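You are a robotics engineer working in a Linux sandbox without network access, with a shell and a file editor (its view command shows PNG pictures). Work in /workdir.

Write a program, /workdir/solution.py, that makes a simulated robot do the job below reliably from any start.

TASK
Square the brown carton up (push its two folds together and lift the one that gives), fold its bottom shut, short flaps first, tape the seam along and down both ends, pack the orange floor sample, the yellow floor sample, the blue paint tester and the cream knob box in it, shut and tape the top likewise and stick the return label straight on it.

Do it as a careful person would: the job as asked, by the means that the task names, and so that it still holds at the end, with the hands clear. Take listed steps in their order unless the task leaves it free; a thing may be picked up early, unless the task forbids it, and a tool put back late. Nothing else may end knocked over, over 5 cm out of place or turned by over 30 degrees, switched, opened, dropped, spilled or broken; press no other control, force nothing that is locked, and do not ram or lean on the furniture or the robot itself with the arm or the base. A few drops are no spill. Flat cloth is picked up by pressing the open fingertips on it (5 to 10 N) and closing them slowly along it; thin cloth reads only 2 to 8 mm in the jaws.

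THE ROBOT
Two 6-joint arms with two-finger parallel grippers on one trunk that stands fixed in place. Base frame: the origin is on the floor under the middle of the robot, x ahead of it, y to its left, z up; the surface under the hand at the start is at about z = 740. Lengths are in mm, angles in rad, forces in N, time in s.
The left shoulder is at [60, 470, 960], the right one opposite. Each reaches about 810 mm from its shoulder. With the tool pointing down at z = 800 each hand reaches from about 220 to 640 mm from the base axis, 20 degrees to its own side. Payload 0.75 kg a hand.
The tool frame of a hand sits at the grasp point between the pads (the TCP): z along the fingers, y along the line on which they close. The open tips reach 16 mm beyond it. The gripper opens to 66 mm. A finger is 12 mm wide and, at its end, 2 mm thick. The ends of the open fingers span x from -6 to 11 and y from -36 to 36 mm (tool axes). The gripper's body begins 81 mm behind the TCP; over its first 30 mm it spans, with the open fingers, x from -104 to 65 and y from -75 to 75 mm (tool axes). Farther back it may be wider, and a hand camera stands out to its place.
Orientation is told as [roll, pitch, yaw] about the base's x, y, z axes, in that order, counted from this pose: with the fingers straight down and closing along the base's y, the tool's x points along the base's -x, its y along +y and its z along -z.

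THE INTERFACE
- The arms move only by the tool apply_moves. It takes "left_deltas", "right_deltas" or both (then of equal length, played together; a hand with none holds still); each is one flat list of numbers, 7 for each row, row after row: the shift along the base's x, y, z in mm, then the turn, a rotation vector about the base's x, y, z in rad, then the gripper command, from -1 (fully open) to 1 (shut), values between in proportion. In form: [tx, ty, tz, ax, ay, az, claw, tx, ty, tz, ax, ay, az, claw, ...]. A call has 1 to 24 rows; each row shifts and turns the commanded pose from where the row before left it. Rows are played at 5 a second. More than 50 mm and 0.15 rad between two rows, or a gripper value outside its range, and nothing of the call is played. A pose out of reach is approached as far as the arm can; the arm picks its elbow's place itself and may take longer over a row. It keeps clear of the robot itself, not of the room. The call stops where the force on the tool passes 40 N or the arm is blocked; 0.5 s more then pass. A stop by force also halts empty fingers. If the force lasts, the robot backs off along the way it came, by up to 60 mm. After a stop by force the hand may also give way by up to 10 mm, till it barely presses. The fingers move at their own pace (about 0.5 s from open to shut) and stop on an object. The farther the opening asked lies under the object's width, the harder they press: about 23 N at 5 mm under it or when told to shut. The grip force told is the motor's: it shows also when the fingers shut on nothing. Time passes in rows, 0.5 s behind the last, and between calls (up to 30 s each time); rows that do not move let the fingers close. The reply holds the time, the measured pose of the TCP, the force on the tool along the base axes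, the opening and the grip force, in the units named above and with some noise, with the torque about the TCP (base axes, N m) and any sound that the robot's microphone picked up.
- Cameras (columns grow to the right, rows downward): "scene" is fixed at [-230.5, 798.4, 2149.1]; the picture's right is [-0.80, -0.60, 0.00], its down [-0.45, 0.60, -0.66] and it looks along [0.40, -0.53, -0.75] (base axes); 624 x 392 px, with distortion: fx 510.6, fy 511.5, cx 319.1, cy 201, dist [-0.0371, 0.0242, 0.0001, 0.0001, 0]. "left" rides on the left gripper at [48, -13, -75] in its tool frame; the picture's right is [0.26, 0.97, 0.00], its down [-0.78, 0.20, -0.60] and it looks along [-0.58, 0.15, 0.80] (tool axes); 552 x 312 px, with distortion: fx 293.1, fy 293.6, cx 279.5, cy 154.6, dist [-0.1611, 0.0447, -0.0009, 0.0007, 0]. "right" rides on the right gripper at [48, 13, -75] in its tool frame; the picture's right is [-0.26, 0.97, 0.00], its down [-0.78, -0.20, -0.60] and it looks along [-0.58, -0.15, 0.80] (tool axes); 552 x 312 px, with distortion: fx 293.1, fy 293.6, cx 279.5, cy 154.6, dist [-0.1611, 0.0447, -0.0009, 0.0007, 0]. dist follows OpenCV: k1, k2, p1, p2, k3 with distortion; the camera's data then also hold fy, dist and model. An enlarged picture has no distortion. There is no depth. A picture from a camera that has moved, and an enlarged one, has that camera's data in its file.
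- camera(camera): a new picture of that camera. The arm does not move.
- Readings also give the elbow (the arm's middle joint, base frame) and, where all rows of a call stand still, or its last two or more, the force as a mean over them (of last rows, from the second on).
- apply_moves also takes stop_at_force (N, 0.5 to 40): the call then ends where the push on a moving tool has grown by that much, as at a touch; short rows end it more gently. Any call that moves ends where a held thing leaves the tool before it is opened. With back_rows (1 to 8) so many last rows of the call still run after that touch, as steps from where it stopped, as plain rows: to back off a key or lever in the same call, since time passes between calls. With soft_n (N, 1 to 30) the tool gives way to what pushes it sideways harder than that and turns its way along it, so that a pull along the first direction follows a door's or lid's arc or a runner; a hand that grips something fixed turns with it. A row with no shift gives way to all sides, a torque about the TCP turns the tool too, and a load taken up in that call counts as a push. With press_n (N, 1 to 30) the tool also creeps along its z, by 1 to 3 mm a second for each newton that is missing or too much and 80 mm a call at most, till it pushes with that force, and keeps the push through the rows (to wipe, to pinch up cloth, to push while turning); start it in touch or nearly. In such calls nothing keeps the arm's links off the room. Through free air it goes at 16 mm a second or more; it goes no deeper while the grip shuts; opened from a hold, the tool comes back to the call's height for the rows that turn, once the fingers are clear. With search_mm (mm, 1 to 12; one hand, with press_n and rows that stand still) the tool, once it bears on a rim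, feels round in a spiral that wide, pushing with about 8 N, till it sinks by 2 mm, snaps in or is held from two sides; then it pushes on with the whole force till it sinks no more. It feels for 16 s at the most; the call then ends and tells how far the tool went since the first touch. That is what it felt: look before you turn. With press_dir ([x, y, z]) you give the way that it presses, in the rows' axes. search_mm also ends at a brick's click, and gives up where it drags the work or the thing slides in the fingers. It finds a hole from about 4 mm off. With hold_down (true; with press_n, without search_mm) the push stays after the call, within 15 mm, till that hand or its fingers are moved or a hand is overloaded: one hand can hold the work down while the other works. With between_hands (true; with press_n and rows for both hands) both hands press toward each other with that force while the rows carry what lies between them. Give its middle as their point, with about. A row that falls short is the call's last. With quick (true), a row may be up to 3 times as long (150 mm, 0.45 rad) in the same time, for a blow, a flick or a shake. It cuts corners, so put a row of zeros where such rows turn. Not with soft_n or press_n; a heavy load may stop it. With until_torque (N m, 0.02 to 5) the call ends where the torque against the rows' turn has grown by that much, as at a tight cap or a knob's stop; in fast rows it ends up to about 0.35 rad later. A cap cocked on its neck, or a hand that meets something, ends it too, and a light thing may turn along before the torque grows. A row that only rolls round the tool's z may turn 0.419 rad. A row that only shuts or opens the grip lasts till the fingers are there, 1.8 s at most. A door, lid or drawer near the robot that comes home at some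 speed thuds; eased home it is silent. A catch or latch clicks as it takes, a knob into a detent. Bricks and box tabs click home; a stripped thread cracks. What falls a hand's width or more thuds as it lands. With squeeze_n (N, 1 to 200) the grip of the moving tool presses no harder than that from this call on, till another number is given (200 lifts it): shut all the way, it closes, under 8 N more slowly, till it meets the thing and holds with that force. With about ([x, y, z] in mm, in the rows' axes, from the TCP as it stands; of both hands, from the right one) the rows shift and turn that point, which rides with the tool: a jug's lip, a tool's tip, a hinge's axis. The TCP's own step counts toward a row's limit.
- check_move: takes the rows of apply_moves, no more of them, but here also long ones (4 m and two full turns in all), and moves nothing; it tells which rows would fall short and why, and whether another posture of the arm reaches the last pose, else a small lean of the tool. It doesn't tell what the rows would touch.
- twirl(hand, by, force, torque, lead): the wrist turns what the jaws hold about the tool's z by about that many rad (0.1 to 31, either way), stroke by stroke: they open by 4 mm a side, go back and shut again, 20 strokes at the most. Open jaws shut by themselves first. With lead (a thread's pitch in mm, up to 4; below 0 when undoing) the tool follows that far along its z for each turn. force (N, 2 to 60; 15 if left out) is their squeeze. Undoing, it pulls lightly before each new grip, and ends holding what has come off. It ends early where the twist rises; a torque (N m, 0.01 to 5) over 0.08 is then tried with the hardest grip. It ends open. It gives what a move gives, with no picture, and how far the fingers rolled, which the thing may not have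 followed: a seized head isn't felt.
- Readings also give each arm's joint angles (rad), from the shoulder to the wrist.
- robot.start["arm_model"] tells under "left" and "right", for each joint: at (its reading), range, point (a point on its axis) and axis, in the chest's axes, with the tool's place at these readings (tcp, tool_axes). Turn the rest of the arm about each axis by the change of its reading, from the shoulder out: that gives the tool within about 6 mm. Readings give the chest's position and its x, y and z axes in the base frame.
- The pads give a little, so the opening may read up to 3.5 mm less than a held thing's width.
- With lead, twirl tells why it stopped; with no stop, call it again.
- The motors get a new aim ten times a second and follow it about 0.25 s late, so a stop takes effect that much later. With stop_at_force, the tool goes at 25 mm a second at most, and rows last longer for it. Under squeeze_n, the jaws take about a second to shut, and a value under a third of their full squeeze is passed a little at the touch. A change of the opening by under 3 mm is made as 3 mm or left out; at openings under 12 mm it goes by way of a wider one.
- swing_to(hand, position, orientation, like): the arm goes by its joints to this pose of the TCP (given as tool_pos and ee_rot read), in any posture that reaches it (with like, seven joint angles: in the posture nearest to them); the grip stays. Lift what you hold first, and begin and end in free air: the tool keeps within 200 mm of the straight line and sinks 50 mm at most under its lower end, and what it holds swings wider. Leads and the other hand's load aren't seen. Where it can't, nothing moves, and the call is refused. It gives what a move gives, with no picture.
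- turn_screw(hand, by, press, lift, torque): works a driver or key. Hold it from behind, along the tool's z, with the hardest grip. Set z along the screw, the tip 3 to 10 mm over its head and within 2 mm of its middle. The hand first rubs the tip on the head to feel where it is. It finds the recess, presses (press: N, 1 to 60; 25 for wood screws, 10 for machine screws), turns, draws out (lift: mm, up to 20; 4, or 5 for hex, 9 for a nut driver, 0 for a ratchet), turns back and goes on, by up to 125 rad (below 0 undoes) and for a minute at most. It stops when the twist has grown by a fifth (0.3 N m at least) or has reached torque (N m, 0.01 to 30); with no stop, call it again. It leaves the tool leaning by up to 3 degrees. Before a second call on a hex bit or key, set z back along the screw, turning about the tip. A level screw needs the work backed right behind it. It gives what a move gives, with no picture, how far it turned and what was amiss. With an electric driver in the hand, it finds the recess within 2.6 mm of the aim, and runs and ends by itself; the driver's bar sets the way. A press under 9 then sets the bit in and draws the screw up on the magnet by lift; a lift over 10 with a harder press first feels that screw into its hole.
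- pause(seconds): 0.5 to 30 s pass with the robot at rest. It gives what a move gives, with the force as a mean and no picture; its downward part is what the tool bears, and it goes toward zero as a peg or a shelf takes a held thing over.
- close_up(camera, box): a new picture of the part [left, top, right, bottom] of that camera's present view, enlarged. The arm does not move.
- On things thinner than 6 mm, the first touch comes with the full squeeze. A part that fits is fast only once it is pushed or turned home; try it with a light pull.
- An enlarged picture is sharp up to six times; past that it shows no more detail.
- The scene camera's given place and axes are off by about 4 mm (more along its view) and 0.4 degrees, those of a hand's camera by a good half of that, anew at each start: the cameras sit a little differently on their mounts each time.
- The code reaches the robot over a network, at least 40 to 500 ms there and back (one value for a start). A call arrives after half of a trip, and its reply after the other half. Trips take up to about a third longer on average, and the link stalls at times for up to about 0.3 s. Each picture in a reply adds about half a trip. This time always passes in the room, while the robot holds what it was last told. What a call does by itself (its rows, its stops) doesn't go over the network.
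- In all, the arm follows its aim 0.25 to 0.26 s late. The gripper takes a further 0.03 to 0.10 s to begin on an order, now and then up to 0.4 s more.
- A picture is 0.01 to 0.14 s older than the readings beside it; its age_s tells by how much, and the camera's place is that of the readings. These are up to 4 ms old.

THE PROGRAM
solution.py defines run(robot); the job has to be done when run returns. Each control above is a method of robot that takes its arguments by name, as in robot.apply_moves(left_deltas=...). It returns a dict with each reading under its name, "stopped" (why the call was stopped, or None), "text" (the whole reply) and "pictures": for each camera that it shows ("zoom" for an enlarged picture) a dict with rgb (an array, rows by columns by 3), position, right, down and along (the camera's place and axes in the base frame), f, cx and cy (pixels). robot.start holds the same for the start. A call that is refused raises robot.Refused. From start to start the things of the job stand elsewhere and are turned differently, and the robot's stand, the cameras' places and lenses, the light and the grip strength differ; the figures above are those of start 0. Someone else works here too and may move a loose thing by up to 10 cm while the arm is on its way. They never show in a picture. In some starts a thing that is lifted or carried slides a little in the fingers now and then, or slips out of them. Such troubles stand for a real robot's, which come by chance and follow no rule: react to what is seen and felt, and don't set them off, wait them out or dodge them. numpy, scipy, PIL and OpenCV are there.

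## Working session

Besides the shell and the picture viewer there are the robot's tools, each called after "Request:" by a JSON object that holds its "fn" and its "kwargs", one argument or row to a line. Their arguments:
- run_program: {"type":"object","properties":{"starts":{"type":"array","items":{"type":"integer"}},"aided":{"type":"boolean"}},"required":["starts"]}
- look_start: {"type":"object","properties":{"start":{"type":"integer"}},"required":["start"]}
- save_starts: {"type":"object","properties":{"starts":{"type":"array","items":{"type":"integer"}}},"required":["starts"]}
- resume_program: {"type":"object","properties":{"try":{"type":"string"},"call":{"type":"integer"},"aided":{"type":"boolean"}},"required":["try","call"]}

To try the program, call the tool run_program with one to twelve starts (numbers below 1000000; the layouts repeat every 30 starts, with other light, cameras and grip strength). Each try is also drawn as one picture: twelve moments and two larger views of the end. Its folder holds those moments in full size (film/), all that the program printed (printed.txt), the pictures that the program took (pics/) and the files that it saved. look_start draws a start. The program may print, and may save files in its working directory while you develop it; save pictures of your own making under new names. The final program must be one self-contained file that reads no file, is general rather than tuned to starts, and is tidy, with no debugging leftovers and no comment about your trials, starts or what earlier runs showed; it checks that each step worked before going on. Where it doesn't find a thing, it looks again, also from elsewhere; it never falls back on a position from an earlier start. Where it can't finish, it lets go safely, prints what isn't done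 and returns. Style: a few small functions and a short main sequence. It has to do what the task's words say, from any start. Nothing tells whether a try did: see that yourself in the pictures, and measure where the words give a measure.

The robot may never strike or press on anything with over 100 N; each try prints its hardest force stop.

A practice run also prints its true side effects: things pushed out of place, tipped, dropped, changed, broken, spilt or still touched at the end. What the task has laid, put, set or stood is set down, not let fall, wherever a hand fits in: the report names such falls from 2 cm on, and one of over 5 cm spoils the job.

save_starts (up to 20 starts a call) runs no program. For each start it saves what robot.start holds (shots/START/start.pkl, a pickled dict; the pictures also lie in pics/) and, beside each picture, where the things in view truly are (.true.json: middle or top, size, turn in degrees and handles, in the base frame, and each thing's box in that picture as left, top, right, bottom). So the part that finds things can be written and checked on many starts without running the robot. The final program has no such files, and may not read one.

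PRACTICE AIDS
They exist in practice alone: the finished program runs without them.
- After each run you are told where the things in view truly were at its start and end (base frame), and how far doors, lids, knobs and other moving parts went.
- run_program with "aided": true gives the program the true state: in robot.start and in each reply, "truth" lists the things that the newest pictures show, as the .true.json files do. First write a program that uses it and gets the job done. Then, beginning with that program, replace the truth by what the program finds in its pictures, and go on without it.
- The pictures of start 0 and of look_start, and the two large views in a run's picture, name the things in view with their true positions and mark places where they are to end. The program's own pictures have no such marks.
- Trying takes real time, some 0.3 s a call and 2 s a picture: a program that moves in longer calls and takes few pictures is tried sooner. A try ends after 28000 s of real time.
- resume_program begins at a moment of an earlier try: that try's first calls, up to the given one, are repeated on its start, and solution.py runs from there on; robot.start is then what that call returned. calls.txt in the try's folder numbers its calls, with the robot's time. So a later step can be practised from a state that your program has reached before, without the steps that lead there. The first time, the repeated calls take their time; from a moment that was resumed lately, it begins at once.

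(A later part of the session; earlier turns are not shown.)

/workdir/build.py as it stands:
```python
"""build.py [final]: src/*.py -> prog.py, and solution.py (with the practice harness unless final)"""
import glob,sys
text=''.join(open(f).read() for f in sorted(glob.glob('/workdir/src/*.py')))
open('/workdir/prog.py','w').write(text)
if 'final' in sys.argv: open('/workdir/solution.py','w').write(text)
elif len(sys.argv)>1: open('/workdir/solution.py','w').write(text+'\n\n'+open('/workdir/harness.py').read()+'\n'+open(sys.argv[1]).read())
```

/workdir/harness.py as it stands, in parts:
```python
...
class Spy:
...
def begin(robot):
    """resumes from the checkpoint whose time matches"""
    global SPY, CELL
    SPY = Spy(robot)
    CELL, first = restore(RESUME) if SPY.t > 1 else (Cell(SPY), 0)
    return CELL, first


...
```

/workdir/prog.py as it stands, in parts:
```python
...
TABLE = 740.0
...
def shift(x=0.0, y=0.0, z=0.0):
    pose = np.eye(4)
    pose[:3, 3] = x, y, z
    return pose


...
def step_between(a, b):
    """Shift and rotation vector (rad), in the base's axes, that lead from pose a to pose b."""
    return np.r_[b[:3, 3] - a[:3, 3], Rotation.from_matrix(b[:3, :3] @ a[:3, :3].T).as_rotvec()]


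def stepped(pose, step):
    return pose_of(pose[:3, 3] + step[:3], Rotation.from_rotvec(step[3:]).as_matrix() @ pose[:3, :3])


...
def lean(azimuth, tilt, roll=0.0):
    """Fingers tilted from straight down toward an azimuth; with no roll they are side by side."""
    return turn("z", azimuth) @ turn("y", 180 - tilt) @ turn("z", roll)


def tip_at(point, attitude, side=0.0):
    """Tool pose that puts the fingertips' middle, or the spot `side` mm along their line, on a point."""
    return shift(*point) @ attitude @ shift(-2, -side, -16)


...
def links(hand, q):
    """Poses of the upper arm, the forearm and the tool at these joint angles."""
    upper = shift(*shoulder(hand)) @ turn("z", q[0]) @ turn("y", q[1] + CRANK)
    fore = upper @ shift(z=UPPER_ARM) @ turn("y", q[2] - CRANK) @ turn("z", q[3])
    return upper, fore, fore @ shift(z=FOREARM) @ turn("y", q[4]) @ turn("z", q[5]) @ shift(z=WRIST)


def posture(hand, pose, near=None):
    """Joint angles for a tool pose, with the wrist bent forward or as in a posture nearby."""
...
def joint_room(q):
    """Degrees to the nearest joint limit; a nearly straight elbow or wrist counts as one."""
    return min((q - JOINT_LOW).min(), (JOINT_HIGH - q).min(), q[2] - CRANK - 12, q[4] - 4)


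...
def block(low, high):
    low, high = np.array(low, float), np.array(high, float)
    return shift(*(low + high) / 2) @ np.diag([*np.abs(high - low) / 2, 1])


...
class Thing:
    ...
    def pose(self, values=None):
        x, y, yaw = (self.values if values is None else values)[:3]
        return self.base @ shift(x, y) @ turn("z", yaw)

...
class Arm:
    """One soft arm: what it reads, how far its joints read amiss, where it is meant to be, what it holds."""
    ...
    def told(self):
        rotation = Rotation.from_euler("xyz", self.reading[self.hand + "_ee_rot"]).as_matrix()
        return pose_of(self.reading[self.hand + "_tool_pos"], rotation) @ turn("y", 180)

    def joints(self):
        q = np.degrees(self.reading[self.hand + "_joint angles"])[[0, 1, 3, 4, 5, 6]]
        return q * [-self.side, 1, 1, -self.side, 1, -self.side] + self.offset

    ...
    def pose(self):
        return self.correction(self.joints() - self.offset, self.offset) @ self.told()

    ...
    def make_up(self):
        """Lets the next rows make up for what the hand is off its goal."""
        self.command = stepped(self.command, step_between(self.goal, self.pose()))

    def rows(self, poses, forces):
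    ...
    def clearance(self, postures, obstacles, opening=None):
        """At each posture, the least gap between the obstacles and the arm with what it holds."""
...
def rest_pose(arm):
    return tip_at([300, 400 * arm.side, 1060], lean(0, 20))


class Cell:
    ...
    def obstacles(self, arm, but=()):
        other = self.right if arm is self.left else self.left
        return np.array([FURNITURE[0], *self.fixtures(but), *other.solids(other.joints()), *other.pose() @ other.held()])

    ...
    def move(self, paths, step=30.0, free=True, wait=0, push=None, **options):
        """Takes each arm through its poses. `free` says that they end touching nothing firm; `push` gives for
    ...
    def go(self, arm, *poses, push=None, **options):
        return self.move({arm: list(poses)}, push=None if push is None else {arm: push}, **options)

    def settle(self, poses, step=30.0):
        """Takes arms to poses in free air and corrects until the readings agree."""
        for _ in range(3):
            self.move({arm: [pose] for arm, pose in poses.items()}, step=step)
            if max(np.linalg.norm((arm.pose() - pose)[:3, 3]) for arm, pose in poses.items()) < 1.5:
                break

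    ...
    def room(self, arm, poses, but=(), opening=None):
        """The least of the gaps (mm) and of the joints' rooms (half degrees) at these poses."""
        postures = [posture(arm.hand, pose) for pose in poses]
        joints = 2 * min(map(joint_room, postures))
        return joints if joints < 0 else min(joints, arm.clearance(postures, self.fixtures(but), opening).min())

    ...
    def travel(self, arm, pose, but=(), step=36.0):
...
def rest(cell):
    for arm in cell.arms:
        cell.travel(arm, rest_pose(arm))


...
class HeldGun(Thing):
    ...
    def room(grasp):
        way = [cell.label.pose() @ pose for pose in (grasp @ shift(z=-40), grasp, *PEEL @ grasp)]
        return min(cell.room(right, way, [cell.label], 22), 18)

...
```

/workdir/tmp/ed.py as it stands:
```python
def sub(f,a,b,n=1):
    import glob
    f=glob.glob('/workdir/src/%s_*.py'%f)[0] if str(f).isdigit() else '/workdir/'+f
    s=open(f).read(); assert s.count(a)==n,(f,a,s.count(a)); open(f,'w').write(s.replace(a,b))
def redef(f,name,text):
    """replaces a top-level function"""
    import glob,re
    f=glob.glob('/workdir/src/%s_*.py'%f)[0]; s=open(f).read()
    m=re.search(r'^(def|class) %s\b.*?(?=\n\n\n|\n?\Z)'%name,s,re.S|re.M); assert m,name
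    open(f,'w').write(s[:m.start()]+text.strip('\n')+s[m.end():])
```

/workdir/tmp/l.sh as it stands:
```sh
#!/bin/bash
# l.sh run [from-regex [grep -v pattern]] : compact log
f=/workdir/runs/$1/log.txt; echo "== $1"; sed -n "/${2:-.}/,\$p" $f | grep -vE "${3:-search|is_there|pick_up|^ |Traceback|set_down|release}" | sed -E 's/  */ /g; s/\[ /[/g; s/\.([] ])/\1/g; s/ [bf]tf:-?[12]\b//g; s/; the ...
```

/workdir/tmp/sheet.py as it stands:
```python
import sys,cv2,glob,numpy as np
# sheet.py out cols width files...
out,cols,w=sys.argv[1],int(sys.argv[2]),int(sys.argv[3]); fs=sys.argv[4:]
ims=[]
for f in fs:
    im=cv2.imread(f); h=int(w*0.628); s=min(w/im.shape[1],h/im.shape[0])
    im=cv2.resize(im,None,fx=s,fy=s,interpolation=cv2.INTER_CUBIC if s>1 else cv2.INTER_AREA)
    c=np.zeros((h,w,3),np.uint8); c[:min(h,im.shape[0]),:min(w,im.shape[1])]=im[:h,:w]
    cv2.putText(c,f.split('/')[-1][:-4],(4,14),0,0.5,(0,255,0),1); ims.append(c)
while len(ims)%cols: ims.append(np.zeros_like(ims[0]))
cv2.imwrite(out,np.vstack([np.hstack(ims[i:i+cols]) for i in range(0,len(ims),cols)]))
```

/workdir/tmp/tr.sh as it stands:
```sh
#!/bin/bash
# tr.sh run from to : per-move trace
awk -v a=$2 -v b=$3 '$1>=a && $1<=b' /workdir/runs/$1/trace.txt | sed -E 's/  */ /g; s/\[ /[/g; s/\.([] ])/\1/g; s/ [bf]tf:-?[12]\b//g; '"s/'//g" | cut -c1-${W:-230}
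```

```bash
cd /workdir && W=260 tmp/tr.sh 092_start11 228 252; ls runs/092_start11/*.jpg runs/092_start5/*.jpg; W=260 tmp/tr.sh 092_start5 355 367
```

```text
229 [lift_wall:1024, travel:712] l err[-5 2 -4] w0.0 F[-1 6 2] q[-78 48 81 60 52 -19] | [452 46 742] -89.0/0 bbf:-37 lw:2
230 [lift_wall:1025, settle:671] l err[4 2 -1] w0.0 F[-2 6 2] q[-75 53 77 62 51 -21] | [452 46 742] -89.0/0 bbf:-37 lw:2
231 [lift_wall:1025, settle:671] l err[3 -0 -1] w0.0 F[-1 2 2] q[-75 53 76 62 50 -21] | [452 46 742] -89.0/0 bbf:-37 lw:2
232 [lift_wall:1025, settle:671] l err[-1 -2 -2] w0.0 F[3 -4 0] q[-76 53 76 62 50 -21] | [452 46 742] -89.0/0 bbf:-37 lw:2
233 [square_up:1694, lift_wall:1026] l err[-3 5 -2] w0.0 F[0 -0 10] q[-76 54 77 62 50 -22] | [452 46 742] -89.0/0 bbf:-37 lw:2
236 [lift_wall:1027, travel:712] r err[1 -0 3] w40.0 F[-2 -2 3] q[51 18 150 -155 43 -79] | [452 46 742] -89.0/0 bbf:-37 lw:2
237 [lift_wall:1028, settle:671] r err[-1 2 -1] w40.0 F[-2 -1 2] q[48 29 141 -162 47 -76] | [452 46 742] -89.0/0 bbf:-37 lw:2
238 [lift_wall:1028, settle:671] r err[1 -2 -4] w40.0 F[-1 -1 -3] q[47 29 141 -162 46 -75] | [452 46 742] -89.0/0 bbf:-37 lw:2
239 [lift_wall:1028, settle:671] r err[1 -1 -4] w40.0 F[1 0 -5] q[47 29 141 -162 46 -75] | [452 46 742] -89.0/0 bbf:-37 lw:2
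240 [lift_wall:1029, grip:678] r err[1 0 1] w2.5 F[2 2 -5] q[48 29 141 -163 47 -75] | [452 46 742] -88.0/0 bbf:-38 lw:3
242 [square_up:1694, lift_wall:1031] r err[4 -2 -1] w2.5 F[-2 -8 -2] q[67 23 101 -82 29 -150] | [453 44 743] -89.0/1 bbf:-37 fbf:-3 lw:106
243 [square_up:1694, lift_wall:1032] l err[-4 4 -2] w0.0 F[3 -5 -5] q[-77 52 78 61 52 -21] | [450 130 745] -89.0/2 bbf:-35 lw:75
244 [square_up:1694, lift_wall:1033] l err[3 -6 13] w0.0 F[2 -4 -2] q[-57 -14 150 77 35 -24] | [441 161 753] -90.0/6 bbf:-31 lbf:-1 lw:63
245 [square_up:1694, lift_wall:1034] r err[-4 17 48] w4.5 F[-4 -4 22] q[72 38 80 -81 33 -153] | [452 162 742] -89.0/0 bbf:-24 lbf:-1 lw:98
247 [square_up:1694, lift_wall:1036] r err[1 3 -4] w2.5 F[2 8 -4] q[67 23 101 -83 29 -150] | [450 153 748] -90.0/3 bbf:-35 lbf:-1 lw:63
248 [lift_wall:1037, grip:678] r err[1 3 -3] w50.5 F[2 5 -3] q[67 23 101 -83 29 -150] | [450 157 742] -91.0/0 bbf:-35 lbf:-1 lw:57
249 [square_up:1694, lift_wall:1038] r err[2 2 3] w50.2 F[2 5 -2] q[73 10 111 -76 35 -154] | [428 132 742] -91.0/0 bbf:-37 ltf:1 lw:43
251 [look:865, travel:712] l err[0 1 -1] w65.8 F[1 -1 -3] q[-37 -21 120 -11 58 27] | [428 132 742] -91.0/0 bbf:-37 ltf:1 lw:43
runs/092_start11/201_slide_scene.jpg
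runs/092_start11/224_raise_flap_scene.jpg
runs/092_start11/250_lift_wall_scene.jpg
runs/092_start11/270_stop_scene.jpg
runs/092_start5/151_slide_scene.jpg
runs/092_start5/174_raise_flap_scene.jpg
runs/092_start5/199_lift_wall_scene.jpg
runs/092_start5/221_stand_up_scene.jpg
runs/092_start5/234_fold_short_flaps_scene.jpg
runs/092_start5/261_fold_long_flaps_scene.jpg
runs/092_start5/328_end_tape_scene.jpg
runs/092_start5/341_put_gun_back_scene.jpg
runs/092_start5/366_lay_down_scene.jpg
runs/092_start5/378_stop_scene.jpg
356 [lay_down:1084, travel:712] l err[3 1 -4] w65.7 F[-1 -2 2] q[-92 48 63 64 79 -136] | [332 -139 871] -46.0/90 bbf:90 fbf:90 lbf:95 lw:88 rbf:95
357 [lay_down:1084, travel:712] r err[-4 -1 3] w65.8 F[-1 -0 2] q[7 12 124 71 67 -102] | [332 -139 871] -46.0/90 bbf:90 fbf:90 lbf:95 lw:88 rbf:95
358 [lay_down:1085, settle:671] l err[-0 2 -4] w65.7 F[-1 -9 -4] q[-89 45 76 68 71 -145] r err[-0 0 2] w65.8 F[-3 -2 2] q[12 24 117 76 64 -106] | [332 -139 871] -46.0/90 bbf:90 fbf:90 lbf:95 lw:88 rbf:95
359 [lay_down:1085, settle:671] l err[-1 2 -3] w65.7 F[-0 0 -4] q[-89 45 76 68 70 -144] r err[2 1 -0] w65.8 F[-2 0 2] q[12 24 117 77 63 -107] | [332 -139 871] -46.0/90 bbf:90 fbf:90 lbf:95 lw:88 rbf:95
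360 [lay_down:1085, settle:671] l err[0 -0 1] w65.7 F[0 0 -4] q[-88 45 76 68 70 -144] r err[1 1 -1] w65.8 F[0 -0 1] q[12 24 117 77 63 -106] | [332 -139 871] -46.0/90 bbf:90 fbf:90 lbf:95 lw:88 rbf:95
361 [turn_over:1739, lay_down:1086] l err[-1 -2 8] w65.7 F[-0 7 2] q[-88 46 72 67 70 -143] r err[-3 -4 -2] w65.8 F[5 0 -4] q[13 23 119 78 63 -107] | [332 -139 871] -46.0/90 bbf:90 fbf:90 lbf:95 lw:88 rbf:95
363 [turn_over:1739, lay_down:1087] l err[0 -1 14] w66.0 F[-5 12 4] q[-41 22 99 -53 23 10] r err[-2 -1 8] w66.0 F[-9 -14 17] q[32 15 112 68 26 -34] | [452 -43 942] -88.0/149 bbf:90 fbf:90 lbf:94 ltf:2 lw:88 rbf:94 rtf:-1
364 [turn_over:1739, lay_down:1089] l err[3 -1 17] w66.0 F[-1 10 9] q[-41 22 99 -55 22 12] r err[-2 0 12] w66.0 F[-7 -14 19] q[32 15 112 70 26 -36] | [453 -42 942] -89.0/149 bbf:90 fbf:90 lbf:94 ltf:2 lw:88 rbf:94 rtf:-1
365 [turn_over:1739, lay_down:1091] l err[-1 -3 3] w65.7 F[1 -1 -3] q[-39 14 94 -36 34 -8] r err[1 -3 -7] w65.8 F[1 -0 -4] q[29 6 107 47 36 -12] | [452 -48 945] -86.0/151 bbf:90 fbf:90 lbf:94 ltf:1 lw:88 rbf:94
367 [look:865, travel:712] l err[-3 -1 8] w65.7 F[4 -4 -0] q[-31 -9 116 -53 55 -6] | [452 -48 945] -86.0/151 bbf:90 fbf:90 lbf:94 ltf:1 lw:88 rbf:94
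```

```bash
cd /workdir && python3 tmp/sheet.py tmp/a.png 2 640 runs/092_start5/366_lay_down_scene.jpg runs/092_start2/*stop_scene.jpg; W=220 tmp/l.sh 092_start2 "checkpoint 7" "is_there|search|^ " | head -40; grep -h "lift_wall" runs/092_start{2,5,13}/trace.txt | sed -E 's/  */ /g; s/\[ /[/g; s/\.([] ])/\1/g; s/ [bf]tf:-?[12]\b//g' | grep -E "lift_wall:103[1-4]" | cut -c1-200
```

```text
== 092_start2
502/1060 == checkpoint 7 after turn it over
515/1078 pick_up orange sample l err[1 -3 1] w50 r err[-1 1 5] w66
523/1096 release [-7 -0 23]
526/1100 stow l err[-0 -2 23] w58 r err[-1 0 5] w66 | [455 44 792] -91.0/90 bbf:90 fbf:90 lbf:90 lw:88 rbf:90
538/1119 pick_up yellow sample l err[-0 -1 -6] w48 r err[-1 0 5] w66
541/1131 ~ left hand OOR (row 2: the arm is stretched; short by 5.0 mm and 0.052 rad) ['travel:712', 'play:649']
548/1145 release [-7 3 2]
551/1150 stow l err[3 4 -8] w56 r err[-1 0 5] w66 | [462 51 792] -90.0/90 bbf:90 fbf:90 lbf:90 lw:88 rbf:90
561/1167 pick_up knob box l err[0 -1 -4] w44 r err[-1 0 5] w66
564/1181 ~ left hand OOR (row 11: the arm is stretched; short by 7.0 mm and 0.07 rad) ['travel:712', 'play:649']
570/1192 release [-1 7 17]
573/1196 stow l err[-2 2 12] w53 r err[-1 0 5] w66 | [461 52 792] -90.0/90 bbf:90 fbf:90 lbf:90 lw:88 rbf:90
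584/1214 pick_up paint tester l err[-1 -2 -8] w52 r err[-1 0 5] w66
592/1231 release [-3 -1 15]
595/1235 stow l err[-2 -5 9] w62 r err[-1 0 5] w66 | [461 52 792] -90.0/90 bbf:90 fbf:90 lbf:90 lw:88 rbf:90
599/1244 watch_carton fit 0.91 [381 49 -0 92 2 -3 0 -0] | [461 52 792] -90.0/90 bbf:90 fbf:90 lbf:90 lw:88 rbf:90
600/1245 == checkpoint 8 after pack it
608/1267 fold_short_flaps l err[-1 -4 -1] w66 r err[0 1 4] w66 | [459 47 792] -91.0/90 bbf:90 fbf:90 lbf:90 ltf:94 lw:88 rbf:90 rtf:64
612/1274 watch_carton fit 0.85 [378 43 -0 92 2 67 0 97] | [459 47 792] -91.0/90 bbf:90 fbf:90 lbf:90 ltf:94 lw:88 rbf:90 rtf:64
620/1296 fold_short_flaps l err[-0 -1 1] w66 r err[1 2 1] w66 | [458 42 792] -91.0/90 bbf:90 fbf:90 lbf:90 ltf:99 lw:88 rbf:90 rtf:66
624/1302 watch_carton fit 0.86 [378 39 -0 92 2 69 0 102] | [458 42 792] -91.0/90 bbf:90 fbf:90 lbf:90 ltf:99 lw:88 rbf:90 rtf:66
632/1325 fold_short_flaps l err[2 -1 3] w66 r err[2 3 3] w66 | [458 37 792] -90.0/90 bbf:90 fbf:90 lbf:90 ltf:101 lw:88 rbf:90 rtf:67
636/1331 watch_carton fit 0.88 [377 34 -0 92 2 69 0 104] | [458 37 792] -90.0/90 bbf:90 fbf:90 lbf:90 ltf:101 lw:88 rbf:90 rtf:67
636/1331 STOP in fold the short top flaps Trouble('fold short flaps: it did not take') 
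643/1344 let_go
207 ['square_up:1694', 'lift_wall:1031'] r err[-0 -2 -0] w2.5 F[-1 -6 3] q[67 22 103 -83 27 -150] | [457 46 742] -87.0/0 bbf:-36 lw:107
208 ['square_up:1694', 'lift_wall:1032'] l err[-4 3 -8] w0.0 F[3 -8 -6] q[-77 54 75 60 54 -21] | [457 46 742] -87.0/0 bbf:-36 lw:107
209 ['square_up:1694', 'lift_wall:1033'] l err[3 -2 13] w0.0 F[3 -3 -2] q[-60 -15 150 75 38 -25] | [457 46 742] -87.0/0 bbf:-36 lw:107
210 ['square_up:1694', 'lift_wall:1034'] r err[3 -1 14] w3.0 F[-3 -9 13] q[71 38 84 -81 31 -152] | [462 58 742] -87.0/0 bbf:-31 lw:135
191 ['square_up:1694', 'lift_wall:1031'] r err[3 0 -2] w2.5 F[-3 -6 2] q[71 28 92 -74 37 -154] | [462 64 742] -94.0/0 bbf:-36 lw:106
192 ['square_up:1694', 'lift_wall:1032'] l err[0 2 8] w0.0 F[1 -6 -4] q[-76 45 91 69 45 -28] | [462 64 742] -94.0/0 bbf:-36 lw:106
193 ['square_up:1694', 'lift_wall:1033'] l err[-3 -4 11] w0.0 F[-0 -2 -0] q[-44 -19 154 84 22 -17] | [462 64 742] -94.0/0 bbf:-36 lw:106
194 ['square_up:1694', 'lift_wall:1034'] r err[5 5 11] w3.2 F[-4 -9 12] q[73 47 68 -70 41 -160] | [468 75 742] -94.0/0 bbf:-30 lw:135
217 ['square_up:1694', 'lift_wall:1031'] r err[0 3 -2] w2.5 F[-2 -6 3] q[68 26 97 -79 29 -154] | [457 66 742] -86.0/0 bbf:-37 lw:108
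218 ['square_up:1694', 'lift_wall:1032'] l err[-5 3 -6] w0.0 F[2 -7 -6] q[-77 51 82 63 51 -25] | [457 66 742] -86.0/0 bbf:-37 lw:108
219 ['square_up:1694', 'lift_wall:1033'] l err[2 -7 13] w0.0 F[2 -4 -2] q[-58 -18 152 74 36 -23] | [457 67 742] -86.0/0 bbf:-37 lw:108
220 ['square_up:1694', 'lift_wall:1034'] r err[4 3 11] w3.5 F[-4 -8 11] q[72 43 77 -76 33 -157] | [464 78 742] -87.0/0 bbf:-30 lw:135
```

View /workdir/tmp/a.png

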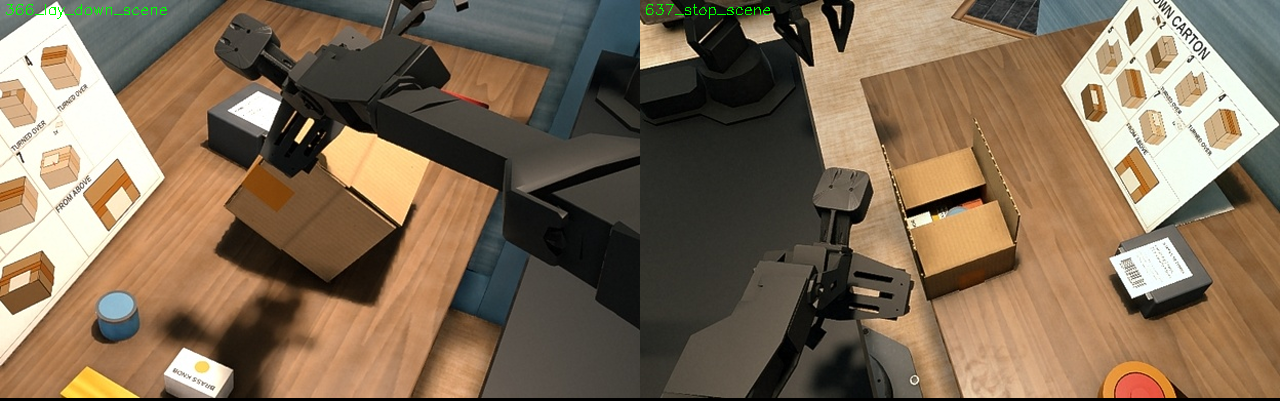

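```bash
cd /workdir && W=130 tmp/tr.sh 092_start2 510 596 | grep -v "look:" | cut -d'|' -f1
```

```text
510 [pick_up:1256, settle:671] l err[0 1 -1] w66.0 F[-3 1 -1] q[-20 13 135 12 21 -31] 
511 [stow:1363, pick_up:1257] l err[-2 1 1] w66.0 F[2 -1 3] q[-20 18 136 14 16 -34] 
512 [pick_up:1259, settle:671] l err[-2 2 -1] w66.0 F[-2 0 3] q[-20 19 136 16 16 -35] 
513 [pick_up:1259, settle:671] l err[-0 0 -1] w66.0 F[-2 1 2] q[-20 19 136 16 15 -35] 
514 [pick_up:1260, grip:678] l err[-1 -1 -1] w49.8 F[-3 0 2] q[-21 19 136 16 15 -36] 
515 [stow:1363, pick_up:1264] l err[1 -3 1] w49.8 F[-0 1 -7] q[-21 10 134 10 24 -29] 
517 [stow:1372, travel:712] l err[6 -1 -4] w49.8 F[1 -1 1] q[-56 22 74 9 64 35] 
518 [stow:1373, settle:671] l err[1 0 -17] w49.8 F[6 -9 -2] q[-57 22 76 11 63 33] 
519 [stow:1373, settle:671] l err[0 2 -5] w49.8 F[3 -4 -4] q[-57 21 76 11 64 33] 
520 [stow:1373, settle:671] l err[0 0 -2] w49.8 F[2 -3 -5] q[-57 20 76 11 63 33] 
521 [pack:1747, stow:1374] l err[-2 -0 25] w49.8 F[0 0 0] q[-52 30 83 11 43 34] 
522 [pack:1747, stow:1375] l err[-7 2 23] w49.8 F[0 -0 0] q[-54 37 92 28 26 17] 
523 [release:1270, grip:678] l err[-7 -0 23] w57.8 F[0 0 1] q[-54 38 92 28 25 17] 
524 [pack:1747, stow:1380] l err[-8 1 16] w57.8 F[-1 -1 -3] q[-54 35 91 23 30 22] 
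525 [pack:1747, stow:1381] l err[-0 -2 23] w57.8 F[-5 5 -3] q[-50 28 61 -8 79 41] 
530 [hover:1246, travel:712] l err[-4 -1 -2] w65.8 F[-8 3 2] q[-25 45 67 12 75 -118] 
532 [pick_up:1256, settle:671] l err[1 2 0] w65.8 F[1 -1 2] q[-21 46 73 12 67 -116] 
533 [pick_up:1256, settle:671] l err[-1 1 -2] w65.8 F[-3 1 2] q[-21 46 73 12 66 -116] 
534 [pick_up:1256, settle:671] l err[-1 0 -2] w65.8 F[-3 1 1] q[-21 46 73 12 66 -116] 
535 [stow:1363, pick_up:1257] l err[2 -1 5] w65.8 F[1 -0 3] q[-21 48 72 12 64 -118] 
536 [pick_up:1259, settle:671] l err[-1 1 -1] w65.8 F[2 -2 3] q[-21 49 73 13 63 -118] 
537 [pick_up:1260, grip:678] l err[-1 1 -1] w47.9 F[-2 1 2] q[-21 49 73 13 63 -117] 
538 [stow:1363, pick_up:1264] l err[-0 -1 -6] w47.7 F[1 0 -5] q[-21 45 71 12 69 -115] 
542 [stow:1372, travel:712] l err[-1 2 -9] w47.7 F[-3 1 -3] q[-44 45 35 -24 106 39] 
543 [stow:1373, settle:671] l err[-1 -1 1] w47.7 F[-4 3 -4] q[-45 45 33 -24 107 38] 
544 [stow:1373, settle:671] l err[-1 -1 7] w47.7 F[-7 7 -4] q[-45 45 31 -23 107 38] 
545 [stow:1373, settle:671] l err[-1 -1 5] w47.7 F[2 -2 2] q[-45 45 32 -23 107 38] 
546 [pack:1747, stow:1374] l err[-1 5 -4] w47.7 F[0 -1 1] q[-48 39 72 -24 75 48] 
547 [pack:1747, stow:1375] l err[-7 3 2] w47.4 F[-2 3 16] q[-51 43 82 -9 44 46] 
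548 [release:1270, grip:678] l err[-7 3 2] w48.6 F[-6 7 14] q[-51 43 83 -9 44 46] 
549 [pack:1747, stow:1380] l err[-7 9 -16] w55.7 F[0 -2 -8] q[-51 42 82 -7 47 45] 
550 [pack:1747, stow:1381] l err[3 4 -8] w56.4 F[-0 -1 -3] q[-50 30 63 -8 78 41] 
555 [hover:1246, travel:712] l err[-5 -1 -2] w66.0 F[-6 3 0] q[-25 29 93 13 65 -122] 
557 [pick_up:1256, settle:671] l err[1 1 1] w66.0 F[1 -1 2] q[-21 30 97 13 57 -119] 
558 [stow:1363, pick_up:1257] l err[0 2 0] w66.0 F[1 -0 2] q[-21 34 98 14 54 -121] 
559 [pick_up:1259, settle:671] l err[-1 1 -0] w66.0 F[-0 -0 2] q[-21 34 98 14 53 -121] 
560 [pick_up:1260, grip:678] l err[-1 0 -2] w45.1 F[-0 0 1] q[-21 34 98 14 53 -121] 
561 [stow:1363, pick_up:1264] l err[0 -1 -4] w43.7 F[0 0 -3] q[-21 30 96 13 60 -119] 
565 [stow:1372, travel:712] l err[0 1 -13] w43.7 F[11 -11 2] q[-45 46 33 -23 106 38] 
566 [stow:1373, settle:671] l err[0 -1 -5] w43.7 F[1 -1 -4] q[-45 46 32 -23 107 38] 
567 [stow:1373, settle:671] l err[0 -0 1] w43.7 F[2 -4 -3] q[-45 46 31 -24 108 38] 
568 [pack:1747, stow:1374] l err[-3 4 19] w43.7 F[1 -0 1] q[-48 35 74 -23 75 48] 
569 [pack:1747, stow:1375] l err[-1 8 18] w43.7 F[-1 1 2] q[-46 45 74 -28 71 53] 
570 [release:1270, grip:678] l err[-1 7 17] w52.7 F[1 0 2] q[-46 45 74 -28 70 54] 
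571 [pack:1747, stow:1380] l err[-1 9 14] w52.7 F[0 0 -3] q[-46 43 73 -27 74 51] 
572 [pack:1747, stow:1381] l err[-2 2 12] w52.7 F[0 -1 -3] q[-50 28 63 -7 78 42] 
577 [hover:1246, travel:712] l err[1 -2 -4] w65.7 F[-9 2 1] q[-19 46 61 4 62 -21] 
579 [pick_up:1256, settle:671] l err[-0 5 -0] w65.7 F[-10 3 1] q[-17 54 52 4 63 -20] 
580 [pick_up:1256, settle:671] l err[-0 1 -0] w65.7 F[-9 2 1] q[-17 54 51 4 63 -19] 
581 [stow:1363, pick_up:1257] l err[-0 -1 -1] w65.7 F[-1 0 2] q[-18 57 52 5 60 -20] 
582 [pick_up:1259, settle:671] l err[0 -1 -1] w65.7 F[1 -0 2] q[-18 57 52 5 60 -20] 
583 [pick_up:1260, grip:678] l err[-2 -0 -3] w52.2 F[-8 2 1] q[-18 57 52 4 60 -20] 
584 [stow:1363, pick_up:1264] l err[-1 -2 -8] w52.2 F[0 -0 -4] q[-18 55 49 3 66 -19] 
586 [stow:1372, travel:712] l err[7 -1 8] w52.2 F[2 -3 2] q[-55 21 72 8 66 36] 
587 [stow:1373, settle:671] l err[1 0 -10] w52.2 F[5 -8 -0] q[-57 21 75 10 64 33] 
588 [stow:1373, settle:671] l err[1 1 -0] w52.2 F[6 -8 0] q[-57 20 76 11 63 32] 
589 [stow:1373, settle:671] l err[-2 3 -0] w52.2 F[0 2 -4] q[-57 20 76 11 63 33] 
590 [pack:1747, stow:1374] l err[-2 -1 16] w52.2 F[1 -1 2] q[-52 30 83 11 43 34] 
591 [pack:1747, stow:1375] l err[-4 -1 16] w52.2 F[1 -0 2] q[-52 36 85 -3 43 41] 
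592 [release:1270, grip:678] l err[-3 -1 15] w62.1 F[1 -1 1] q[-52 36 85 -3 43 41] 
593 [pack:1747, stow:1380] l err[-4 -0 10] w62.1 F[1 -2 -4] q[-52 34 83 -3 48 41] 
594 [pack:1747, stow:1381] l err[-2 -5 9] w62.1 F[0 0 -3] q[-51 29 62 -8 78 41] 
```

```bash
cd /workdir && cat > tmp/x4.py <<'EOF'
def run(robot):
    global FRICTION_LAG
    cell,_=begin(robot)
    cell.unexplored=[block([260,-560,TABLE],[790,400,TABLE+120])]
    rng=np.random.default_rng(1); data=[]
    rest(cell)
    for arm in cell.arms:
        print(cell.go(arm, shift(z=60)@arm.goal, step=10, stop_at_force=0.5))
    FRICTION_LAG=np.zeros(6)
    for n in range(50):
        qs={}
        for arm in cell.arms:
            while True:
                P=tip_at([rng.uniform(280,520),arm.side*rng.uniform(150,400),rng.uniform(930,1050)],lean(rng.uniform(-120,30)*arm.side,rng.uniform(0,60),rng.uniform(-90,90)))
                q=posture(arm.hand,P)
                if joint_room(q)>14 and arm.clearance(np.linspace(arm.joints(),q,8),cell.obstacles(arm)).min()>45: break
            qs[arm]=q
        N=1+int(max((np.abs(qs[a]-posture(a.hand,a.goal))/[3,3,4,6,5,6]).max() for a in cell.arms))
        cell.move({a:[links(a.hand,q)[2] for q in np.linspace(posture(a.hand,a.goal),qs[a],N+1)[1:]] for a in cell.arms},free=False,step=36)
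        data.append(('fast',[(posture(a.hand,a.command),posture(a.hand,a.told()),a.joints(),np.zeros(6)) for a in cell.arms]))
        d={a:rng.choice([-1,1],6)*[2,3.5,3,3,3,3] for a in cell.arms}
        for s in (1,-1):
            q0={a:posture(a.hand,a.goal) for a in cell.arms}
            cell.move({a:[links(a.hand,q)[2] for q in np.linspace(q0[a],q0[a]+s*d[a],7)[1:]] for a in cell.arms},free=False,step=36)
            data.append(('slow',[(posture(a.hand,a.command),posture(a.hand,a.told()),a.joints(),s*d[a]) for a in cell.arms]))
    pickle.dump(data,open('fric.pkl','wb'))
EOF
python3 build.py tmp/x4.py
```

```text
(no output)
```

Request:
{"fn": "run_program", "kwargs": {
  "starts": [2,11,13],
  "aided": true
}}

```text
start 2: the simulator could not run this start; take another

start 11: the simulator could not run this start; take another

start 13: the simulator could not run this start; take another
```

```bash
cd /workdir; ls -lt runs | head -5; ls runs/093* 2>/dev/null | head; df -h /workdir | tail -1; free -g | head -2; ps aux --sort=-%cpu | head -5 | cut -c1-150
```

```text
total 472
drwxr-xr-x 4 agent agent 4096 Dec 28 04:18 093_start11
drwxr-xr-x 4 agent agent 4096 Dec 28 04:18 093_start13
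drwxr-xr-x 4 agent agent 4096 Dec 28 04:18 093_start2
drwxr-xr-x 4 agent agent 4096 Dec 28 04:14 092_start13
runs/093_start11:
log.txt
pics
printed.txt
solution.py
trace.txt

runs/093_start13:
log.txt
pics
/dev/vda        252G  4.5G   77G   6% /
               total        used        free      shared  buff/cache   available
Mem:               3           0           3           0           0           3
USER       PID %CPU %MEM    VSZ   RSS TTY      STAT START   TIME COMMAND
root      6348  0.4  0.0      0     0 ?        I    00:05   3:05 [kdamond.0]
root         1  0.2  0.3  67148 14292 ?        S<Ll Dec27   2:24 /process_api --firecracker-init --addr 0.0.0.0:2024 --max-ws-buffer-size 32768 --bloc
root     12141  0.0  0.0      0     0 ?        I    12:04   0:00 [kworker/1:1-virtio_vsock]
```

```bash
cd /workdir && for k in 2 11 13; do wc -l runs/093_start$k/trace.txt; tail -2 runs/093_start$k/trace.txt | cut -c1-250; cat runs/093_start$k/log.txt runs/093_start$k/printed.txt| head; done
```

```text
52 runs/093_start2/trace.txt
58 [] l err[0. 2. 4.] w66.0 F[ 0. -0.  2.] q[-40.  -2. 135.  69.  27. -20.] r err[-2. -2. -4.] w66.0 F[-5. -2. -1.] q[ 21.  15.  91.   1.  78. -17.] | [422.  14. 742.] -82.0/0 lw:2
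59 [] l err[-3.  3. -8.] w66.0 F[-0.  0. -4.] q[-38.  -4. 133.  66.  30. -17.] r err[ -0.   0. -10.] w66.0 F[ 6.  2. -0.] q[ 19.  14.  92.   4.  76. -15.] | [422.  14. 742.] -82.0/0 lw:2
3/9 !! stopped in row 2 (left hand): the force on the tool changed by as much as was asked; the commanded pose now lies on the row's line, as far along as th ['play:649']
4/10 !! stopped in row 2 (right hand): the force on the tool changed by as much as was asked; the commanded pose now lies on the row's line, as far along as t ['play:649']
True
True
52 runs/093_start11/trace.txt
59 [] l err[2. 3. 4.] w66.0 F[ 0. -1.  3.] q[-40.  -2. 135.  68.  27. -19.] r err[-4. -1. -4.] w66.0 F[-5. -2. -1.] q[ 21.  15.  91.   2.  78. -18.] | [417. -47. 742.] -94.0/0 lw:2
60 [] l err[-2.  3. -7.] w66.0 F[ 0.  0. -3.] q[-38.  -4. 133.  66.  29. -16.] r err[ -1.   1. -11.] w66.0 F[7. 3. 0.] q[ 19.  13.  93.   4.  76. -15.] | [417. -47. 742.] -94.0/0 lw:2
4/12 !! stopped in row 2 (left hand): the force on the tool changed by as much as was asked; the commanded pose now lies on the row's line, as far along as th ['play:649']
5/14 !! stopped in row 1 (right hand): the force on the tool changed by as much as was asked; the commanded pose now lies on the row's line, as far along as t ['play:649']
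True
True
52 runs/093_start13/trace.txt
58 [] l err[2. 3. 4.] w66.0 F[ 0. -0.  3.] q[-40.  -2. 135.  69.  27. -20.] r err[-2. -1. -5.] w66.0 F[-6. -2. -2.] q[ 21.  16.  90.   1.  78. -17.] | [428.  20. 742.] -90.0/0 lw:2
59 [] l err[-3.  2. -7.] w66.0 F[ 0.  1. -4.] q[-38.  -4. 132.  65.  30. -16.] r err[ -1.   1. -11.] w66.0 F[ 7.  3. -0.] q[ 19.  14.  93.   4.  76. -14.] | [428.  20. 742.] -90.0/0 lw:2
3/11 !! stopped in row 2 (left hand): the force on the tool changed by as much as was asked; the commanded pose now lies on the row's line, as far along as th ['play:649']
4/12 !! stopped in row 2 (right hand): the force on the tool changed by as much as was asked; the commanded pose now lies on the row's line, as far along as t ['play:649']
True
True
```

```bash
cd /workdir/tmp && python3 - <<'EOF'
from ed import *
sub('harness.py',"""    global SPY, CELL
    SPY = Spy(robot)""","""    global SPY, CELL
    import resource, signal
    try: resource.setrlimit(resource.RLIMIT_CPU, (700, 710)); signal.alarm(4000)
    except Exception as e: print('no watchdog', e)
    SPY = Spy(robot)""")
sub(4,"""        self.command = stepped(self.command, step_between(self.goal, self.pose()))
""","""        goal, here = (posture(self.hand, pose, self.joints()) for pose in (self.goal, self.pose()))
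        self.lead = np.clip(self.lead + 4 * (goal - here), -FRICTION_LAG, FRICTION_LAG)
        self.command = stepped(self.command, step_between(self.goal, self.pose()))
""")
EOF
cd /workdir; cat > tmp/x4.py <<'EOF'
def run(robot):
    cell,_=begin(robot)
    new=Arm.make_up
    def old(s): s.command = stepped(s.command, step_between(s.goal, s.pose()))
    rest(cell)
    for name,f in (('old',old),('new',new)):
        Arm.make_up=f; rng=np.random.default_rng(1); R=[]
        for arm in cell.arms:
            for n in range(150):
                P=tip_at([rng.uniform(300,520),arm.side*rng.uniform(0,330),rng.uniform(900,1020)],lean(rng.uniform(-100,20)*arm.side,rng.uniform(0,55),rng.uniform(-90,90)))
                d=rng.normal(size=3)*[1,1,0]+[0,0,-1.5]; d*=35/np.linalg.norm(d)
                if len(R)>=12*(1+(arm is cell.right)): break
                if cell.room(arm,[P])<20: continue
                try:
                    cell.travel(arm,P); c=SPY.calls; e0=(arm.pose()-P)[:3,3]; cell.settle({arm:P}); c=SPY.calls-c; e1=(arm.pose()-P)[:3,3]
                    cell.go(arm,shift(*d)@P,step=8); e2=(arm.pose()-arm.goal)[:3,3]
                    cell.go(arm,shift(*d*1.3)@P,step=4); e3=(arm.pose()-arm.goal)[:3,3]
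                    R.append([c,*e0,*e1,*e2,*e3])
                except Trouble as t: print(t)
            cell.travel(arm,rest_pose(arm))
        R=np.array(R); print(name,len(R),'iters %.1f'%R[:,0].mean(),'rms',np.sqrt((R[:,1:]**2).mean(0)).round(1).tolist(),'mean z',R[:,3::3].mean(0).round(1).tolist())
EOF
python3 build.py tmp/x4.py
```

```text
(no output)
```

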